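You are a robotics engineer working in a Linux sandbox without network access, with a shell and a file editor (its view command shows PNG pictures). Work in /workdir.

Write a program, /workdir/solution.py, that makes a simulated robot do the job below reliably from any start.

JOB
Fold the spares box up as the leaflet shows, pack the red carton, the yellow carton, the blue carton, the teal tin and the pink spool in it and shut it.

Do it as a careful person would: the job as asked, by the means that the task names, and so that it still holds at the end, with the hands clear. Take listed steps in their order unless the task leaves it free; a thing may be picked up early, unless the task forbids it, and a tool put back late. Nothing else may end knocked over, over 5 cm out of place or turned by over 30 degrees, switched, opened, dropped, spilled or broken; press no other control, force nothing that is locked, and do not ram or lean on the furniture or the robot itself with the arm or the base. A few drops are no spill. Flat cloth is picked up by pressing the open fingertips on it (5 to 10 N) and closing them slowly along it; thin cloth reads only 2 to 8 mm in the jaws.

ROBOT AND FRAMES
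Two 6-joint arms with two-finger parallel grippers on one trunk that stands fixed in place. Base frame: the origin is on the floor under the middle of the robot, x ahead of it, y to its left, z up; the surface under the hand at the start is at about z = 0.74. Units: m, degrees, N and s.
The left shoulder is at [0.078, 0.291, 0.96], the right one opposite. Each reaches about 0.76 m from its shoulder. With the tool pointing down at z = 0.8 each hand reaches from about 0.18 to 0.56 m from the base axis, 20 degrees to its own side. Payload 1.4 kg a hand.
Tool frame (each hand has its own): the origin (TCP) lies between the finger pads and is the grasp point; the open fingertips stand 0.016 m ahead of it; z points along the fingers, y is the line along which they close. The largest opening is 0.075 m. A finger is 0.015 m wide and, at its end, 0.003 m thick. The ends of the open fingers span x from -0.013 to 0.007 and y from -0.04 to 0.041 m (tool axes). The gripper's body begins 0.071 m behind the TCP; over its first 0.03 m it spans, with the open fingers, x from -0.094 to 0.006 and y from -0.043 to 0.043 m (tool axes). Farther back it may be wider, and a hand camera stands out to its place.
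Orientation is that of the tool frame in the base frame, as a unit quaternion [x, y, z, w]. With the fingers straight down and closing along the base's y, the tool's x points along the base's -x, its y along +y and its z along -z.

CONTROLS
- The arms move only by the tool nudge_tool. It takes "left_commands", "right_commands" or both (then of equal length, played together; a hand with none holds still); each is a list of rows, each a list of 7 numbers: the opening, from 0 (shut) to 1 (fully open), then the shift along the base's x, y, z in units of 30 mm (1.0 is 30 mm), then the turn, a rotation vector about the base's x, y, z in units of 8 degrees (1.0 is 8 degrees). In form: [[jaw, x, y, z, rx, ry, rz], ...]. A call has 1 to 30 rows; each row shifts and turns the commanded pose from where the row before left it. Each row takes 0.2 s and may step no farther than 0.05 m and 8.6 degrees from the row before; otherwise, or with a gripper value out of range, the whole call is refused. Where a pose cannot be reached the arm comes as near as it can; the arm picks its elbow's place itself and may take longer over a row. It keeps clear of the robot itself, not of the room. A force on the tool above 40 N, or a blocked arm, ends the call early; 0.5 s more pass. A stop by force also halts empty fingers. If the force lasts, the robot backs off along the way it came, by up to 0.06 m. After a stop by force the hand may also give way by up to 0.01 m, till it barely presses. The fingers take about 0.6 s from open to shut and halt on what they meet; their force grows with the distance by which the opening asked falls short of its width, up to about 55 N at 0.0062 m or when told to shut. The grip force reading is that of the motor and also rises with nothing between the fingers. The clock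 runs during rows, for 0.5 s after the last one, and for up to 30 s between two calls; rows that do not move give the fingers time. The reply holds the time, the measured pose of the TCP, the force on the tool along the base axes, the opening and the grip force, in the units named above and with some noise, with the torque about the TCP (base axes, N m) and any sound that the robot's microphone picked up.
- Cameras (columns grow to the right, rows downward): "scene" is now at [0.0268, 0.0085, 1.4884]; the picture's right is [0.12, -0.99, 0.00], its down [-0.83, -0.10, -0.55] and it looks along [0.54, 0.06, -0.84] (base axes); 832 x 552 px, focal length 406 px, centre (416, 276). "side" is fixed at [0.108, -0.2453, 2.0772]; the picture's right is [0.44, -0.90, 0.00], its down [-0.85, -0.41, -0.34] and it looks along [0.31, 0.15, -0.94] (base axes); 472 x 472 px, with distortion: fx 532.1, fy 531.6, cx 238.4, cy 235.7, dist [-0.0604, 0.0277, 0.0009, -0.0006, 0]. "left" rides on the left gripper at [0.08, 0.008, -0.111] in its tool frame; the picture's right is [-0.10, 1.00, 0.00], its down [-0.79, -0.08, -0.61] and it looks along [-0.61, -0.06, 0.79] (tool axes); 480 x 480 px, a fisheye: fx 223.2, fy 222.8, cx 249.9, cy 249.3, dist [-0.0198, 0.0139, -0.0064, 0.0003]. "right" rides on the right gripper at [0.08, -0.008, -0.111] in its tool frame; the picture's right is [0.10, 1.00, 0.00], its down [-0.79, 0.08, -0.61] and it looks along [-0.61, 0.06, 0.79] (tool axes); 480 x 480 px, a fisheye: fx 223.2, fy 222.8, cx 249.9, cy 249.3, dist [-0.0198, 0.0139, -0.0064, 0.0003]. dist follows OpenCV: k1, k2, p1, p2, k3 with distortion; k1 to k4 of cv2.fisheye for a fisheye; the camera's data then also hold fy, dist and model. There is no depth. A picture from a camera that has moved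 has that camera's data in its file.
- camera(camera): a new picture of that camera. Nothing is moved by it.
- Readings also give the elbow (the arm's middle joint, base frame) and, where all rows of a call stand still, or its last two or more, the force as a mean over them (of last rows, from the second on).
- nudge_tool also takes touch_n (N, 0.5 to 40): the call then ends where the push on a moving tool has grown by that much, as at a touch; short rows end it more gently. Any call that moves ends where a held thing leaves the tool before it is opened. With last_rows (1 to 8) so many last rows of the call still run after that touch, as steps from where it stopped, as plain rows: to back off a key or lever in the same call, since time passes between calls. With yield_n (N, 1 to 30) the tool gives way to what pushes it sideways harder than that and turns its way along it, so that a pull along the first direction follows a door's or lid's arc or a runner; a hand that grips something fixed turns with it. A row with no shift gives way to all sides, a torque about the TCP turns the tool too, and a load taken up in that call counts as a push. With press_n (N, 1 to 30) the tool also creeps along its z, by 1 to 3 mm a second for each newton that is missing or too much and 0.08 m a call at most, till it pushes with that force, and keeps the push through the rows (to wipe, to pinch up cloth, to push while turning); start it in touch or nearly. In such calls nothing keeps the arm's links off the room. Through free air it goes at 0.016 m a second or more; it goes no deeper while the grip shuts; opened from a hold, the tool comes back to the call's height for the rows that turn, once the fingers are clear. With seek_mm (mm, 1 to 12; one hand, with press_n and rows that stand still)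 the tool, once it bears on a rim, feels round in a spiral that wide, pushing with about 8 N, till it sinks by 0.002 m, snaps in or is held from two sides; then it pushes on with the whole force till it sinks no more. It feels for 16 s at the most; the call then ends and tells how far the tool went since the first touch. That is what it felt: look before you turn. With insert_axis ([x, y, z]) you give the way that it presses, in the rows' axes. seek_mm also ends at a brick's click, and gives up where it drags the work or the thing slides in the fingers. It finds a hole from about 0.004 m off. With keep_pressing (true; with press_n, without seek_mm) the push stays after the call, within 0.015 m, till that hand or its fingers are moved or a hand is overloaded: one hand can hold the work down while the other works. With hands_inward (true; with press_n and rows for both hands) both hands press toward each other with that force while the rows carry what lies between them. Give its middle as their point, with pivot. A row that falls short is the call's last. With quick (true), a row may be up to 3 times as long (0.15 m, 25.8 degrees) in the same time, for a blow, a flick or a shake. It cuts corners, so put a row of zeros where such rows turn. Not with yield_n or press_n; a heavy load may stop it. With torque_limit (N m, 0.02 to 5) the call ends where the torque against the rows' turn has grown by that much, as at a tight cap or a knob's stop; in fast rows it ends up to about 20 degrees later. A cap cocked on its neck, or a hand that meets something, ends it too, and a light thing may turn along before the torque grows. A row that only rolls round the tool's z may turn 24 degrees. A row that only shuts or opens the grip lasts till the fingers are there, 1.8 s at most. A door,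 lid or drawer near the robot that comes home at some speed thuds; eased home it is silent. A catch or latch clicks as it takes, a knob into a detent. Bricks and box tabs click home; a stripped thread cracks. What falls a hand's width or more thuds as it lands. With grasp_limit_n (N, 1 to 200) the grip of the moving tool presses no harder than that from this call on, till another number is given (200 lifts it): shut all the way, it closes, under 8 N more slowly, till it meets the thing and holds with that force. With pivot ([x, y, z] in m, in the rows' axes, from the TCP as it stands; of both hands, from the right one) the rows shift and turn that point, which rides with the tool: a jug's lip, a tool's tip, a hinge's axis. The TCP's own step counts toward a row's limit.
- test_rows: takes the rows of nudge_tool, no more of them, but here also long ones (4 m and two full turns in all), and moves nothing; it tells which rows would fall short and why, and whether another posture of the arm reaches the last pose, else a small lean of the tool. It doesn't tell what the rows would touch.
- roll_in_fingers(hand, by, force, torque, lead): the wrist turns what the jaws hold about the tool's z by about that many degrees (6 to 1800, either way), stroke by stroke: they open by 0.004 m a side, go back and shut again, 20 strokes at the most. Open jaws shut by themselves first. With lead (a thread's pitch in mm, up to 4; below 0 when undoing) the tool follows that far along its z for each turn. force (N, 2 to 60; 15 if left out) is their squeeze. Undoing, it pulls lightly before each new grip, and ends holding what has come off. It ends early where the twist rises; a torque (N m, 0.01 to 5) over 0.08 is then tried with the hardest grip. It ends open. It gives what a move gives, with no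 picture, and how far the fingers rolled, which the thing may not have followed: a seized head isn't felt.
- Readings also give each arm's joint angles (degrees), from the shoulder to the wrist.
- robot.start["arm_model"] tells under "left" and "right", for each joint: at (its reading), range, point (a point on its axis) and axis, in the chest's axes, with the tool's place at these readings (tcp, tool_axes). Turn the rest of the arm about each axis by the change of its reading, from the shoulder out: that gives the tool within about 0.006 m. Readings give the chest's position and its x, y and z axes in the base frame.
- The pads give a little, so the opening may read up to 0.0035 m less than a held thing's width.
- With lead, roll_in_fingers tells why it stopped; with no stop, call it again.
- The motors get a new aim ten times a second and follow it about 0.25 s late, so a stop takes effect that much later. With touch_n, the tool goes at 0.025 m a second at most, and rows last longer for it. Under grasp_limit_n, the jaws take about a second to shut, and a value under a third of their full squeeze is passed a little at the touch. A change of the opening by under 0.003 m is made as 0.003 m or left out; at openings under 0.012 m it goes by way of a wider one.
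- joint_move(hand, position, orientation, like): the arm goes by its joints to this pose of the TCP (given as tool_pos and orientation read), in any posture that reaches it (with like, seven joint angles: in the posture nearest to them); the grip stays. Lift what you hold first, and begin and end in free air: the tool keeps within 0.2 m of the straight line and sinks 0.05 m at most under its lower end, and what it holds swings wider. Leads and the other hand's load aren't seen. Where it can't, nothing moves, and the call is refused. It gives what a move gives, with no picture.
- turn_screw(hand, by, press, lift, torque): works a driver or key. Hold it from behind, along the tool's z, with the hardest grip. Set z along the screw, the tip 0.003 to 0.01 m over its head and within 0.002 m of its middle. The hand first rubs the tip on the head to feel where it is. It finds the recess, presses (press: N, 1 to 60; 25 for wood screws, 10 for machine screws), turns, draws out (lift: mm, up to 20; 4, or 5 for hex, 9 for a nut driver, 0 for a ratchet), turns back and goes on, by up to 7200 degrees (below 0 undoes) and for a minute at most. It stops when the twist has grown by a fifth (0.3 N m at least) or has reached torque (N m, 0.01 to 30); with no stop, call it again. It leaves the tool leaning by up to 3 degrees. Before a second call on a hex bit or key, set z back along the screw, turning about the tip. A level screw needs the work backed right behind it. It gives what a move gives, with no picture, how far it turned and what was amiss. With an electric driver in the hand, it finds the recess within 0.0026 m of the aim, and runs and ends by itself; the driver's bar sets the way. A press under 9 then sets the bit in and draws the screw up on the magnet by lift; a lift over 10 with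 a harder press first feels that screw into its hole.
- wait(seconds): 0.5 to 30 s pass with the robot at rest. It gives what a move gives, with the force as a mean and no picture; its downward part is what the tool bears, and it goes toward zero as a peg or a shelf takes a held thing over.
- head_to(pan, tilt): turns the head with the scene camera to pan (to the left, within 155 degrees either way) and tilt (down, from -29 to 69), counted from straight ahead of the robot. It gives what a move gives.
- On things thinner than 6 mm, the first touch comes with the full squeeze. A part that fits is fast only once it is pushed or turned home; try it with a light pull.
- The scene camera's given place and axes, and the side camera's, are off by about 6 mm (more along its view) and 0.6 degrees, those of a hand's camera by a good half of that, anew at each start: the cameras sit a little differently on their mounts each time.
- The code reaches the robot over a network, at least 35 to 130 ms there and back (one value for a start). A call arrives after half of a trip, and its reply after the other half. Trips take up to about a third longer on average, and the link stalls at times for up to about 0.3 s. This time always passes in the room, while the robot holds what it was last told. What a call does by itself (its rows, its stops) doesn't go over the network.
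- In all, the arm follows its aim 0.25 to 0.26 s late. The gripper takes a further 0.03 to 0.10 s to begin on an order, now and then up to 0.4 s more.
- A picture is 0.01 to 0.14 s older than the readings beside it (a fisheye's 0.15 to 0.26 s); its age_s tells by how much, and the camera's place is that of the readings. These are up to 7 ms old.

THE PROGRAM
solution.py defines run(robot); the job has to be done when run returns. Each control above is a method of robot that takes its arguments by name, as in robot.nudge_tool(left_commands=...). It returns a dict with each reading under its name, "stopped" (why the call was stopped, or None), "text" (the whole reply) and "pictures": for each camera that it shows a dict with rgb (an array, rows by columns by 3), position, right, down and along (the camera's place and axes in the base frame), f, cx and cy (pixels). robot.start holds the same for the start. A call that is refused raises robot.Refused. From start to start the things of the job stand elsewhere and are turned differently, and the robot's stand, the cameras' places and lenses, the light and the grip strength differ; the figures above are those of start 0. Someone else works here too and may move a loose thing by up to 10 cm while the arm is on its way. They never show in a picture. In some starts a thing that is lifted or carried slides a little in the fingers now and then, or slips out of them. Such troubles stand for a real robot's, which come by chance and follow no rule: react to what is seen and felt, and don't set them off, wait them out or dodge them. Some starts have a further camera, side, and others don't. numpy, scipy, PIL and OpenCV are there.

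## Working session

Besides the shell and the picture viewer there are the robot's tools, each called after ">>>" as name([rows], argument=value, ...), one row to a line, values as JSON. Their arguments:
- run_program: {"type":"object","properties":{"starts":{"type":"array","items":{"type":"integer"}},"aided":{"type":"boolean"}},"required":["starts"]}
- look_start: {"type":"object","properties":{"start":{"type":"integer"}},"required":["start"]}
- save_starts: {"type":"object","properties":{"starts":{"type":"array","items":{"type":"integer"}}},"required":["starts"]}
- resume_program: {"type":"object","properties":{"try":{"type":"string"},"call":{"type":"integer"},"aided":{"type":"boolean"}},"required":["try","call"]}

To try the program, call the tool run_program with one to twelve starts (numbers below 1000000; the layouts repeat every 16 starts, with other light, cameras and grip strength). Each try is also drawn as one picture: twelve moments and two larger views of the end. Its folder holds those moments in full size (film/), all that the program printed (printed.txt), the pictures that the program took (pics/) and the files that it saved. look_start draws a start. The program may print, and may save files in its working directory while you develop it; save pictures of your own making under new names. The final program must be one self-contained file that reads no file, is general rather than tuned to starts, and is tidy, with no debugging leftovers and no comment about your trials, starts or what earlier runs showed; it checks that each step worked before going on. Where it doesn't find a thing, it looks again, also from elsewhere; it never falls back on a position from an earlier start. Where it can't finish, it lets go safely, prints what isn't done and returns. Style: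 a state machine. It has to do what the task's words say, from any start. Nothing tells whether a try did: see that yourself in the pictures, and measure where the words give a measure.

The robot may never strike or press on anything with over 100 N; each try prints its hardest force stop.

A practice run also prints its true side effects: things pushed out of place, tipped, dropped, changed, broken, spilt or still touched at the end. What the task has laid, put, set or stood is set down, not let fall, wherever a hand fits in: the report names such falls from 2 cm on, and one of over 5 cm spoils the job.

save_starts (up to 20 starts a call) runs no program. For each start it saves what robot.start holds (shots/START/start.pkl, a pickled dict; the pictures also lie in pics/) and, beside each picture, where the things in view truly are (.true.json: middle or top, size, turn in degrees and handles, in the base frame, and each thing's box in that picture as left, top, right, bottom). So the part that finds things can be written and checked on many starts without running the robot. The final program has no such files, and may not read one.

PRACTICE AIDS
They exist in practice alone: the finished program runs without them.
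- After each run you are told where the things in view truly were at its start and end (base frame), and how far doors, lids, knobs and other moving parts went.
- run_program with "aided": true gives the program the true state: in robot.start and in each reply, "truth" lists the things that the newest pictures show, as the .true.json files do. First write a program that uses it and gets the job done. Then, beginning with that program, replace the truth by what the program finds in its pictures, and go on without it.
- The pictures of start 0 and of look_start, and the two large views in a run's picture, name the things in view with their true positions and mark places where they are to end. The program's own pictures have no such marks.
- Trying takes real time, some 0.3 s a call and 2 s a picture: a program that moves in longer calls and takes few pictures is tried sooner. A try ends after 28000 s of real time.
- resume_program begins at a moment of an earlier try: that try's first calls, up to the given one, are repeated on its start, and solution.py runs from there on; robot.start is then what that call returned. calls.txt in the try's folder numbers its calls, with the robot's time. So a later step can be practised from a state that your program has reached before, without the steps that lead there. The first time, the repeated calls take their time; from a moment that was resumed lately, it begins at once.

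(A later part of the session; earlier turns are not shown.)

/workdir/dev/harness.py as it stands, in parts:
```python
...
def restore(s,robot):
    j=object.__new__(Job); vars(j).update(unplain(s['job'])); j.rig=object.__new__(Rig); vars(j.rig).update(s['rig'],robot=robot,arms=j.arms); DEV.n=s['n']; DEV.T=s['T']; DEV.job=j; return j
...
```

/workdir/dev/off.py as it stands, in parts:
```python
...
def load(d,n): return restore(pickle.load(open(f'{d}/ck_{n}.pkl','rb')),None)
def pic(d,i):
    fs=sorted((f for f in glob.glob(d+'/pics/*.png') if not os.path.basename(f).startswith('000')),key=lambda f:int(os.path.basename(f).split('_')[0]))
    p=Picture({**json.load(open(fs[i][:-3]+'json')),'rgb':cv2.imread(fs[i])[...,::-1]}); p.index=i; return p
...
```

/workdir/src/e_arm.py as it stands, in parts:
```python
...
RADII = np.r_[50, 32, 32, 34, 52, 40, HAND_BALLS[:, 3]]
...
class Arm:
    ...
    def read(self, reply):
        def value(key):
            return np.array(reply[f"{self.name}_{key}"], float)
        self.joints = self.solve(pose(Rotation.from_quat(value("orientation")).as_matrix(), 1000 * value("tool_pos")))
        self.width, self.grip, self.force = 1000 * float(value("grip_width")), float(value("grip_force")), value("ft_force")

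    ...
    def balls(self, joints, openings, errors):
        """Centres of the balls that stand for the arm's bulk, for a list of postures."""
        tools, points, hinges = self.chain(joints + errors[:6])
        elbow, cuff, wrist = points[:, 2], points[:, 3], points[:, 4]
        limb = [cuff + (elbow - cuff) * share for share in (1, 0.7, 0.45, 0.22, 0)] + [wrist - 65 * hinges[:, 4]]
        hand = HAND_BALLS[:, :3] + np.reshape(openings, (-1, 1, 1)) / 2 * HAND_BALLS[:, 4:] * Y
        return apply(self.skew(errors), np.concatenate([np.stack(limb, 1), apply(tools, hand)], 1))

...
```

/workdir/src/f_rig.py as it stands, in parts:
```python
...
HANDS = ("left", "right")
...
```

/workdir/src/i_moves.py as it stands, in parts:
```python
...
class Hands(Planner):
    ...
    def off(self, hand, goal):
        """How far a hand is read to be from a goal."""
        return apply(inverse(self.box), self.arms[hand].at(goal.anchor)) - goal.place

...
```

```bash
cd /workdir && for s in 2 3 11; do echo == $s; awk '/inner_wall/{c++} c>=1&&c<=2' runs/071_start$s/log.txt | grep -v "plan \|rise+\|hold_down+3\|take_wall\|close_on" | cut -c1-200 | head -34; done
```

```text
== 2
@ 331 inner_wall t=773
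    334 look 39 153 0.91 d[0 0 0] err[-1 1 0]  0s
    338 leave_wall+1 R[-100 3 22] off[0 -1 -2] F[-1 1 0] w36.2 g0 box=[450 -101 6]
    342 look 40 231 0.92 d[2 -1 -1] err[-1 1 0]  0s
= roll_over front 1.2/0 [1 -2 0 13 0 -56 40 44] at [449 -100 6]  moved
    345 look 41 202 0.87 d[0 0 0] err[-1 1 0]  0s
    347 hold_down+4 R[0 -56 3] off[-6 4 -3] F[0 -4 21] w60.0 g0 box=[452 -100 6]
    350 look 42 177 0.85 d[3 1 0] err[-1 2 0]  0s
    351 roll_over+14 L[-2 83 84] off[1 -7 0] F[3 0 1] w43.6 g0 WT=7 IW=22 FW=90 FEf=90 FEn=90 Sn=89 box=[452 -99 6]
    352 roll_over+15 L[-2 58 52] off[0 -2 -9] F[0 2 6] w36.5 g0 WT=75 IW=38 FW=91 FEf=95 FEn=94
    353 roll_over+16 L[-2 52 6] off[-3 -2 2] F[1 1 4] w46.5 g4 WT=62 IW=68 FW=87 FEf=89 FEn=89 Sn=90 box=[452 -100 6]
    354 roll_over+17 L[-2 84 6] off[3 -6 -1] F[-1 4 0] w14.3 g6 WT=52 IW=123 FW=90 FEf=90 FEn=90 box=[452 -100 5]
    355 roll_over+18 L[-2 84 6] off[4 -3 1] F[0 3 3] w9.3 g52 WT=58 IW=122 FW=91 BW=1 box=[452 -100 5] tilt1
    356 leave_wall+1 L[-2 84 6] off[5 -8 4] F[-1 1 0] w36.4 g0 WT=51 IW=100 FW=87 FEf=89 box=[452 -100 5]
# 362 look 43 209 0.86 d[0 0 0] err[0 2 0] FW 51(52) WT 45(31) IW 49(71) 2s
@ 362 inner_wall t=860
= roll_over front 1.4/0 [1 -6 -2 13 -15 -69 28 34] at [452 -98 5]  
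    365 look 44 206 0.92 d[0 0 0] err[0 2 0]  0s
    367 hold_down+4 R[-15 -69 3] off[-7 3 -2] F[0 -4 24] w58.8 g0 box=[453 -99 5]
    370 look 45 134 0.87 d[1 0 0] err[0 1 0]  0s
    371 roll_over+14 L[-6 60 51] off[0 -4 3] F[-4 7 5] w34.8 g1 WT=40 IW=78 FW=68 FEf=100
    372 roll_over+15 L[-6 59 50] off[0 -4 4] F[-1 4 4] w34.8 g1 FW=69 FEf=101
    373 roll_over+16 L[-6 52 6] off[-5 -8 44] F[-3 3 15] w44.5 g2 WT=43 FEf=96
    374 roll_over+17 L[-6 84 6] off[2 -13 44] F[-2 2 14] w14.3 g2 FW=70 FEf=94
    375 roll_over+18 L[-6 84 6] off[4 -6 44] F[-1 0 14] w0.0 g43 FEf=92
    376 leave_wall+1 L[-6 84 6] off[5 -23 45] F[-2 -1 12] w36.1 g0 IW=79 FW=69 FEf=89
# 382 look 46 227 0.88 d[1 0 0] err[-1 1 0] FW 49(50) WT 47(31) IW 50(71) 2s
== 3
@ 350 inner_wall t=792
= roll_over front 0.8/0 [1 0 0 11 0 -61 49 38] at [395 -150 16]  
    353 look 40 203 0.90 d[0 1 0] err[0 2 0]  0s
    355 hold_down+4 R[0 -61 3] off[-7 2 0] F[-3 -1 25] w59.4 g0 box=[395 -150 16]
    358 look 41 161 0.83 d[1 0 0] err[1 1 0]  0s
    359 roll_over+14 L[0 84 84] off[0 -7 0] F[-3 8 0] w43.9 g0 WT=7 IW=22 FW=90 FEf=90 FEn=90 Sn=87 box=[396 -150 16]
    360 roll_over+15 L[0 58 51] off[0 -2 -10] F[-1 4 6] w36.7 g0 WT=76 IW=37 FW=91 FEf=95 FEn=94 Sn=88
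    361 roll_over+16 L[0 52 6] off[1 -2 -1] F[0 2 4] w43.9 g3 WT=46 IW=18 FW=90 FEf=90 FEn=90 Sn=90
    362 roll_over+17 L[0 84 6] off[1 -8 4] F[3 0 5] w33.5 g50 WT=36 IW=16 FW=86 FEf=89 FEn=89
    363 roll_over+18 L[0 84 6] off[1 9 0] F[2 0 3] w33.5 g49 WT=54 IW=18 FW=70 FEf=88 FEn=88
    364 leave_wall+1 L[0 84 6] off[1 7 2] F[1 0 0] w35.6 g1 IW=19 FW=69
# 370 look 42 239 0.89 d[2 1 0] err[0 0 0] FW 50(52) WT 25(51) IW 36(19) 1s
@ 370 inner_wall t=848
= roll_over front 0.8/0 [1 -1 0 10 -1 -64 48 36] at [398 -148 16]  
    373 look 43 205 0.90 d[1 0 0] err[1 1 0]  0s
    375 hold_down+4 R[-1 -64 3] off[-6 3 1] F[-2 -3 25] w59.0 g0 box=[399 -147 16]
    378 look 44 140 0.86 d[2 0 0] err[1 1 -1]  0s
    379 roll_over+14 L[-1 64 68] off[0 -10 -6] F[-3 6 1] w44.3 g0 WT=65 IW=21 FW=84 FEf=89 FEn=89 Sn=89
    380 roll_over+15 L[-1 58 52] off[0 0 -2] F[0 2 10] w36.4 g2 WT=75 IW=25 FW=87
    381 roll_over+16 L[-1 52 6] off[0 -7 40] F[0 3 15] w46.4 g2 WT=76 FW=90 FEf=90 FEn=90
    382 roll_over+17 L[-1 84 6] off[0 -9 43] F[1 3 15] w15.8 g8 WT=84 IW=27
    383 roll_over+18 L[-1 84 6] off[2 -4 45] F[0 1 16] w0.0 g38 WT=90 IW=19 Sn=90
    384 leave_wall+1 L[-1 84 6] off[3 -8 43] F[-1 1 11] w36.4 g0 WT=87 IW=23 FW=77 FEf=89 FEn=89
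# 390 look 45 255 0.91 d[0 0 0] err[1 1 -1] FW 55(52) WT 28(51) IW 39(19) 2s
== 11
@ 419 inner_wall t=1008
= roll_over front 2.3/1 [1 -10 0 18 -8 -65 39 41] at [405 -166 17]  
    422 look 49 193 0.81 d[-1 1 0] err[5 1 1]  0s
    424 hold_down+4 R[-8 -65 3] off[-5 0 -1] F[0 -6 22] w60.0 g0 box=[401 -165 16]
    427 look 50 150 0.88 d[3 1 0] err[6 0 1]  0s
    428 roll_over+14 L[-10 84 84] off[1 -8 1] F[0 4 0] w43.8 g0 WT=7 IW=23 FW=90 FEf=90 FEn=90 Sn=88
    429 roll_over+15 L[-10 58 51] off[-1 -1 -14] F[0 3 5] w37.0 g0 WT=84 IW=35 FEf=92 Sn=89
! 430 ['stopped in row 23 (right hand): the force on the tool passed its limit at 40 N (the readings are from after the stop); the commanded pose is now the measured one']
! 431 ['stopped in row 2 (left hand): the held thing left the tool; the commanded pose is now the measured one']
    431 roll_over+16 L[-10 52 6] off[3 2 1] F[0 1 -1] w46.0 g2 WT=87 IW=45 FEf=90 Sn=90 box=[401 -162 16]
# TROUBLE stopped in row 23 (right hand): the force on the tool passed its limit at 40 N (the readings are from after the stop); the commanded pose is now the measured one play<move<go<go<roll_over
@ 431 recover t=1044
    432 withdraw+6 R[1 -67 12] off[118 -25 57] F[-1 1 0] w74.0 g0 Sf=89 box=[401 -162 17]
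    433 withdraw+8 R[-18 -82 39] off[120 -26 57] F[1 1 0] w74.0 g0 
    436 withdraw+6 L[-7 77 9] off[1 0 0] F[0 2 1] w60.1 g1 BEn=85 WT=53 IW=24 FW=62 FEf=88 FEn=88 box=[405 -177 16]
    437 withdraw+8 L[-19 73 43] off[1 1 -1] F[-1 6 0] w60.1 g0 FW=53 FEf=87 FEn=87 box=[404 -184 17]
# 441 look 51 153 0.98 d[1 -17 0] err[6 0 1] FW 45(52) WT 46(53) IW 17(24) 1s
@ 441 inner_wall t=1067
    444 look 52 198 0.86 d[-1 0 0] err[5 0 1]  0s
    448 leave_wall+1 R[-205 0 22] off[104 -5 45] F[-2 -1 0] w35.6 g0 WT=47
    452 look 53 216 0.90 d[-125 -70 1] err[5 0 1]  5s
= roll_over front 7.1/1 [1 -2 -1 31 -19 -83 30 36] at [411 -181 17]  moved
    455 look 54 179 0.90 d[0 1 0] err[6 0 1]  0s
    457 hold_down+4 R[-19 -83 3] off[8 16 7] F[1 -2 2] w59.6 g0 box=[395 -180 17]
    460 look 55 107 0.93 d[-9 4 0] err[7 0 0]  0s
    461 roll_over+14 L[-2 62 65] off[-4 -12 -6] F[1 0 1] w44.0 g0 WT=70 IW=30 FW=78 FEf=89 FEn=89 box=[394 -180 17]
    462 roll_over+15 L[-2 57 50] off[-6 3 3] F[-1 5 12] w37.7 g2 WT=83 IW=26 FW=74 FEf=88
    463 roll_over+16 L[-2 52 6] off[-3 -14 43] F[-3 3 15] w44.4 g2 WT=90 IW=22 FW=91 FEf=91 FEn=91 box=[395 -180 17]
    464 roll_over+17 L[-2 84 6] off[5 -43 26] F[0 0 4] w12.8 g0 WT=88 IW=42 FW=86 FEf=90 FEn=89 box=[395 -181 17]
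    465 roll_over+18 L[-2 84 6] off[4 -23 8] F[0 -2 3] w0.0 g42 WT=97 IW=55 FW=89 FEn=90 box=[393 -178 17]
    466 leave_wall+1 L[-2 84 6] off[3 -23 10] F[0 -1 1] w35.8 g0 FW=88 box=[387 -160 17]
# 473 look 56 261 0.89 d[5 26 1] err[6 1 1] FW 53(52) WT 51(56) IW 34(29) 5s
```

```bash
cd /workdir && for d in runs/070_start*; do echo == $d; grep "roll_over+\|leave_wall+1 L\|seat_tabs+\|press_tabs+1" $d/log.txt | cut -c1-150 | head -14; done; ls -d runs/04[4-9]* runs/05[0-2]*; cut -c1-170 runs/046*/log.txt | head -30
```

```text
== runs/070_start11
== runs/070_start13
== runs/070_start2
== runs/070_start3
    139 leave_wall+1 L[-103 1 22] off[1 0 -3] F[1 -1 0] w35.6 g0 box=[406 -154 -24]
    384 roll_over+14 L[-3 84 84] off[1 -8 0] F[3 0 2] w43.6 g0 WT=7 IW=22 FW=90 FEf=90 FEn=90 Sn=88
    385 roll_over+15 L[-3 58 51] off[2 -3 -14] F[4 -4 5] w36.4 g1 WT=83 IW=35 FW=91 FEf=94 FEn=93 Sn=89
    386 roll_over+16 L[-3 59 14] off[0 0 5] F[0 2 8] w32.4 g3 WT=98 IW=45 FEf=92 FEn=92 Sn=90
    387 roll_over+17 L[-3 81 11] off[0 -4 7] F[-2 9 5] w18.0 g45 WT=86 IW=78 FW=89 FEf=90 FEn=90
    388 roll_over+18 L[-3 83 10] off[2 -3 7] F[-2 3 4] w16.9 g40 WT=82 IW=84
    389 leave_wall+1 L[-3 83 10] off[3 -8 9] F[0 -1 1] w35.6 g1 WT=81 IW=65 FW=87
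    404 roll_over+14 L[2 60 51] off[1 -3 4] F[-1 4 4] w34.6 g1 WT=65 FW=80 FEf=89 FEn=89
    405 roll_over+15 L[2 59 50] off[1 -3 5] F[-1 3 4] w34.6 g1 FW=82
    406 roll_over+16 L[2 59 14] off[1 -11 37] F[0 1 17] w35.3 g1 WT=92 FW=90 FEf=90 FEn=90
    407 roll_over+17 L[2 81 11] off[1 -11 40] F[-1 3 15] w12.2 g2 FW=91 FEn=91
    408 roll_over+18 L[2 83 10] off[2 -4 41] F[-2 2 13] w0.0 g39 WT=91 FW=90 FEn=90
    409 leave_wall+1 L[2 83 10] off[3 -16 44] F[-2 2 11] w36.4 g0 WT=82 IW=40 FW=84 FEf=89 FEn=89
    424 roll_over+14 L[15 60 51] off[-1 -4 2] F[-2 4 5] w34.9 g1 WT=67 IW=46 FW=81 FEf=89 Sf=89 FEn=89
runs/044_start11
runs/045_start11
runs/046_start11
runs/047_start11
runs/048_start11
runs/049_start11
runs/050_start11
runs/051_start11
runs/052_start11
  plan rolling 6.7 (1,) [-6 4 19 -1 -69 90 44] {'rcard': 2.5}
270 hold R[ -4.2 -70.9   2.4] F[0 -2 24] w60.2 g0 BEf=86 FEf=85 Sf=87 BEn=86 FEn=84 Sn=88 box[388 -220 0] -1
273 up L[-5.7 75.7 85.4] F[-4 7 1] w43.8 g0 FW=90 IW=22 BEf=86 FEf=90 Sf=87 BEn=86 FEn=90 WT=6 box[388 -219 0] 0
274 p70 L[-6.2 55.7 57.8] F[1 1 6] w44.0 g0 FW=90 IW=35 BEf=86 FEf=91 Sf=88 BEn=86 FEn=92 WT=54 box[388 -219 0] 0
275 p100 L[-8.9 54.9 34.9] F[2 -2 3] w37.0 g0 FW=90 IW=34 BEf=86 FEf=90 BEn=86 FEn=92 Sn=89 WT=90 box[388 -219 0] 0
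   ! 276 ['stopped in row 7 (left hand): the held thing left the tool; the commanded pose is now the measured one']
277 d14 L[-8.8 58.1 17.1] F[-3 9 9] w33.4 g3 FW=90 IW=47 BEf=86 FEf=90 BEn=86 FEn=90 Sn=90 WT=98 box[389 -218 0] 0
278 w12 L[-8.1 75.3 13.3] F[-5 9 4] w16.9 g34 FW=89 IW=89 BEf=86 FEf=90 BEn=86 FEn=90 Sn=90 WT=79 box[389 -220 0] 0
279 squeeze L[-7.5 80.8 13.1] F[1 -3 4] w10.3 g48 FW=90 IW=108 BEf=86 FEf=90 BEn=86 FEn=90 Sn=90 WT=70 box[389 -220 0] 0
     FW=90 IW=108 BEf=86 FEf=90 BEn=86 FEn=90 Sn=90 WT=70 box[389 -220 0] 0
281 open L[-6.6 80.6 10.3] F[-1 1 0] w30.0 g0 FW=90 IW=108 BEf=86 FEf=90 BEn=86 FEn=90 Sn=90 WT=70 box[389 -220 0] 0
  look 3 56 0.70 [0 3 0 0 0 -1] FW 87(90) WT 67(70) IW 106(108) Sn 93(90) Sf 98(90)
BEf=86 BEn=86 Sn=90 box[398 -218 0] 1
CHECKPOINT 289 f2 t=720
```

```bash
cd /workdir && cat dev/off.py dev/ed.py; cat > /tmp/t1.py <<'E'
exec(open('/workdir/dev/off.py').read())
import pickle
calls={c[0]:c for c in pickle.load(open('/workdir/runs/071_start13/calls.pkl','rb'))}
j=restore(pickle.load(open('/workdir/runs/071_start13/ck_487.pkl','rb')),None)
for n in (479,494,497,498,512):
    r=calls[n][3]
    for a in j.arms.values(): a.read(r)
    L,R=j.arms['left'],j.arms['right']
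    for k in (1,0):
        l=L.balls(L.joints[None],[L.width],k*L.errors)[0]; rr=R.balls(R.joints[None],[R.width],k*R.errors)[0]
        d=np.linalg.norm(l[:,None]-rr[None],axis=-1)-RADII-RADII[:,None]
        i=np.unravel_index(d.argmin(),d.shape); print(n,k,round(d.min()),i,l[i[0]],rr[i[1]])
    print(L.joints,R.joints)
print(l[:12]);print(rr[:12])
E
python3 /tmp/t1.py
```

```text
# offline: load src + harness
import os,glob,pickle,time,json
os.environ['OMP_NUM_THREADS']=os.environ['OPENBLAS_NUM_THREADS']='1'
os.makedirs('/tmp/off',exist_ok=True); os.chdir('/tmp/off')
for f in sorted(glob.glob('/workdir/src/*.py'))+['/workdir/dev/harness.py']: exec(compile(open(f).read(),f,'exec'))
STOP=None
def log(*a): print(*a)
def rundir(run,s='*'): return glob.glob(f'/workdir/runs/{run:03d}_start{s}')[0]
def load(d,n): return restore(pickle.load(open(f'{d}/ck_{n}.pkl','rb')),None)
def pic(d,i):
    fs=sorted((f for f in glob.glob(d+'/pics/*.png') if not os.path.basename(f).startswith('000')),key=lambda f:int(os.path.basename(f).split('_')[0]))
    p=Picture({**json.load(open(fs[i][:-3]+'json')),'rgb':cv2.imread(fs[i])[...,::-1]}); p.index=i; return p
def grid(ims,n):
    ims=[cv2.resize(i,ims[0].shape[1::-1]) for i in ims]; ims+=[ims[0]*0]*(-len(ims)%n)
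    cv2.imwrite('/tmp/a.png',np.vstack([np.hstack(ims[i:i+n]) for i in range(0,len(ims),n)]))
def overlay(p,cam,angles,S=1.6,color=(0,255,0)):
    """cam: pose in box frame"""
    im=cv2.resize(p.rgb,None,fx=S,fy=S,interpolation=cv2.INTER_CUBIC); im=(255*(im/255.)**0.8).astype(np.uint8); v=inverse(cam)
    if angles is not None:
        fr=panel_frames(angles); eye=cam[:3,3]
        pts=np.vstack([apply(fr[n],np.linspace(a,b,int(np.linalg.norm(a-b)/8)+2)) for n,P in PANELS.items() for a,b in zip(P.outline,np.roll(P.outline,-1,0))])
        pts=pts[Solid(angles).cast(eye,unit(pts-eye))[0]>np.linalg.norm(pts-eye,axis=1)-9]
        for q in ((p.pixels(apply(v,pts))+.5)*S-.5): cv2.circle(im,tuple((q*16).astype(int).tolist()),12,color,-1,cv2.LINE_AA,4)
    if p.fisheye: return np.ascontiguousarray(im[::-1,::-1,::-1][int(110*S):])
    c=(p.pixels(apply(v,vec(0,-60,40)))*S).astype(int); im=np.pad(im,((900,900),(900,900),(0,0))); h,w=int(135*S),int(175*S)
    return cv2.resize(np.ascontiguousarray(im[c[1]+900-h:c[1]+900+h,c[0]+900-w:c[0]+900+w,::-1]),(int(480*S),int(480*S)-int(110*S)))
import glob
def sub(f,a,b,n=1):
    p=glob.glob(f'/workdir/src/{f}*')[0]; s=open(p).read()
    assert s.count(a)>=1,('missing',a[:60]); assert n==0 or s.count(a)==n,('count',s.count(a),a[:60])
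    open(p,'w').write(s.replace(a,b))
def between(f,a,b,new):
    """replace from the start of a up to (not including) b"""
    p=glob.glob(f'/workdir/src/{f}*')[0]; s=open(p).read(); i=s.index(a); k=s.index(b,i+1) if b else len(s)
    open(p,'w').write(s[:i]+new+s[k:])
479 1 48 (np.int64(2), np.int64(17)) [ 381.7   52.8 1024.2] [318.6 -12.5 998.9]
479 0 50 (np.int64(2), np.int64(17)) [ 384.8   53.9 1024.3] [ 311.6   -6.2 1011.8]
[-37.1  71.4  40.7  48.  -17.2 -40.3] [ 55.4   3.  117.8  38.2  27.6  36.7]
494 1 51 (np.int64(0), np.int64(5)) [ 273.9  138.  1045.9] [ 258.     5.6 1092.3]
494 0 53 (np.int64(1), np.int64(17)) [ 336.    93.  1034.8] [ 295.6    4.9 1013.3]
[-36.8  71.2  40.2  49.8 -16.1 -40.7] [ 58.9   2.7 118.2  38.   29.2  38.6]
497 1 48 (np.int64(0), np.int64(5)) [ 273.8  138.2 1046.5] [ 249.8    9.  1090.2]
497 0 53 (np.int64(0), np.int64(5)) [ 275.9  138.3 1045.6] [ 237.9   12.1 1101.8]
[-36.8  71.1  40.6  49.6 -16.  -40.7] [ 60.3   2.5 118.8  37.5  29.5  38.3]
498 1 48 (np.int64(0), np.int64(5)) [ 273.8  138.2 1046.5] [ 250.     9.2 1090.1]
498 0 53 (np.int64(0), np.int64(5)) [ 275.9  138.3 1045.6] [ 238.1   12.3 1101.7]
[-36.8  71.1  40.6  49.6 -16.  -40.7] [ 60.3   2.6 118.8  37.6  29.5  38.6]
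512 1 48 (np.int64(2), np.int64(17)) [ 383.9   54.4 1027.1] [ 322.2  -11.2 1001.9]
512 0 49 (np.int64(2), np.int64(17)) [ 387.    55.5 1027.2] [ 315.2   -5.1 1014.9]
[-36.8  71.6  39.   53.3 -13.5 -41.3] [ 54.8   3.2 117.   38.1  26.3  37.4]
[[ 276.6  138.  1043.5]
 [ 336.8   93.  1034.6]
 [ 387.    55.5 1027.2]
 [ 433.1   21.  1020.3]
 [ 477.3  -11.9 1013.8]
 [ 543.8  -61.7  960.9]
 [ 489.1  -24.8  942.8]
 [ 505.3  -23.6  911.5]
 [ 539.5  -20.3  880.7]
 [ 497.7  -25.2  864.7]
 [ 439.9  -31.5  862.7]
 [ 393.   -36.9  849. ]]
[[  79.9 -271.8 1223.6]
 [ 121.8 -212.5 1202.3]
 [ 156.6 -163.  1184.4]
 [ 188.6 -117.5 1168. ]
 [ 219.3  -74.  1152.3]
 [ 269.8   -2.3 1107.6]
 [ 230.5  -52.6 1082.6]
 [ 253.1  -51.3 1055.6]
 [ 292.9  -46.2 1032.9]
 [ 256.3  -55.6 1008.4]
 [ 201.1  -67.4  994.4]
 [ 159.   -77.8  971.1]]
```

```bash
cd /workdir && cat > /tmp/t1.py <<'E'
exec(open('/workdir/dev/off.py').read())
calls={c[0]:c for c in pickle.load(open('/workdir/runs/071_start13/calls.pkl','rb'))}
for n in (479,494,497):
    r=calls[n][3]
    print([r[h+k] for h in HANDS for k in ('_joint angles','_elbow')])
L=pickle.load(open('/workdir/runs/071_start13/looks.pkl','rb'))
d='/workdir/runs/071_start13'
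print([i for i,c in L[63]['views']], len(os.listdir(d+'/pics')))
ims=[pic(d,i).rgb[...,::-1] for i,c in L[63]['views']]
cv2.imwrite('/tmp/a.png',np.hstack([ims[0],cv2.resize(ims[1],(552,552))]))
E
python3 /tmp/t1.py; ls runs/071_start13 | grep -v ck_
```

```text
[[37.2, 71.3, 0.0, 40.9, 47.8, 107.3, 40.3], [0.2751, 0.1369, 1.0448], [55.4, 2.8, 0.0, 118.0, 38.0, 117.6, 36.7], [0.079, -0.2727, 1.224]]
[[36.9, 71.2, 0.0, 40.4, 49.8, 106.1, 40.8], [0.2759, 0.1379, 1.0451], [58.9, 2.6, 0.0, 118.4, 37.9, 119.1, 38.5], [0.076, -0.273, 1.2239]]
[[36.9, 71.2, 0.0, 40.4, 49.8, 106.1, 40.7], [0.2759, 0.1379, 1.0451], [60.3, 2.5, 0.0, 118.9, 37.6, 119.4, 38.3], [0.0759, -0.272, 1.224]]
calls.pkl
calls.txt
film.png
log.txt
looks.pkl
printed.txt
solution.pyTraceback (most recent call last):
  File "/tmp/t1.py", line 8, in <module>
    print([i for i,c in L[63]['views']], len(os.listdir(d+'/pics')))
                                             ~~~~~~~~~~^^^^^^^^^^^
FileNotFoundError: [Errno 2] No such file or directory: '/workdir/runs/071_start13/pics'
```

View /workdir/runs/071_start13/film.png

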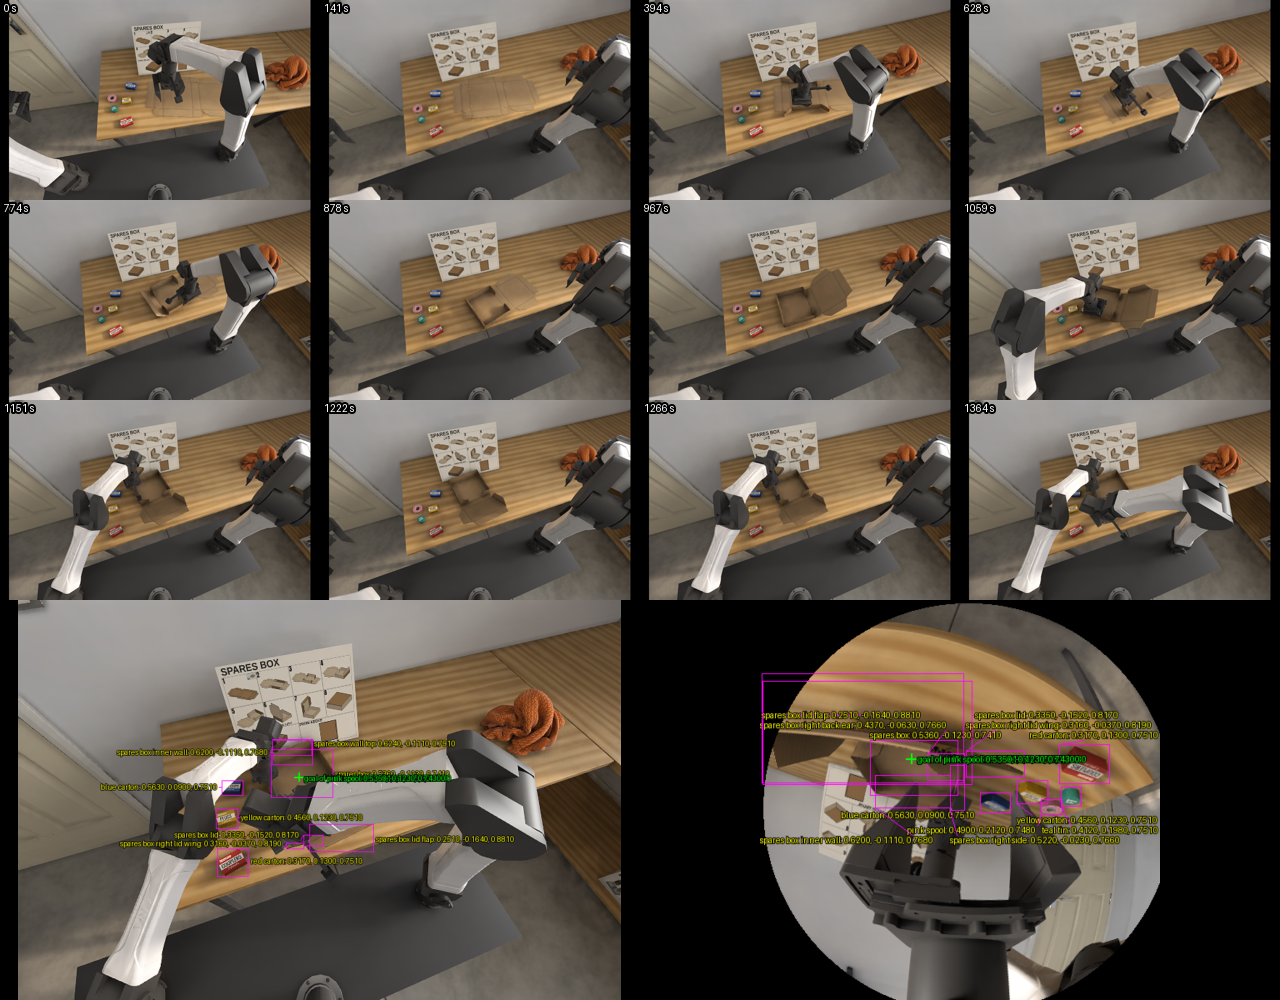

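```bash
cd /workdir && ls runs/071_start3 | grep -v ck_; df -h /workdir | tail -1; du -sh runs; grep -h "leant\|would meet" runs/07*/log.txt | cut -c1-150 | sed 's/[0-9.]\+/N/g' | sort | uniq -c; cat dev/t8.py | head -40; ls runs/019*
```

```text
calls.pkl
calls.txt
film.png
log.txt
looks.pkl
printed.txt
solution.py
/dev/vda        252G  2.3G   79G   3% /
850M	runs
      2 ! N ['right hand out of reach, approached as far as the arm can: row N (row N: the arm would meet the other arm; short by N m and N degrees)
      1 ! N ['right hand out of reach, approached as far as the arm can: row N (row N: the arm would meet the other arm; short by N m and N degrees)',
     38 ! N ['right hand out of reach, approached as far as the arm can: row N (row N: the arm would meet the other arm; short by N m and N degrees)']
      2 ! N ['the right forearm leant on something, up to N N']
calls.txt
film.png
log.txt
out.pkl
printed.txt
solution.py
tr.pkl
trace.pklcat: dev/t8.py: No such file or directory
```

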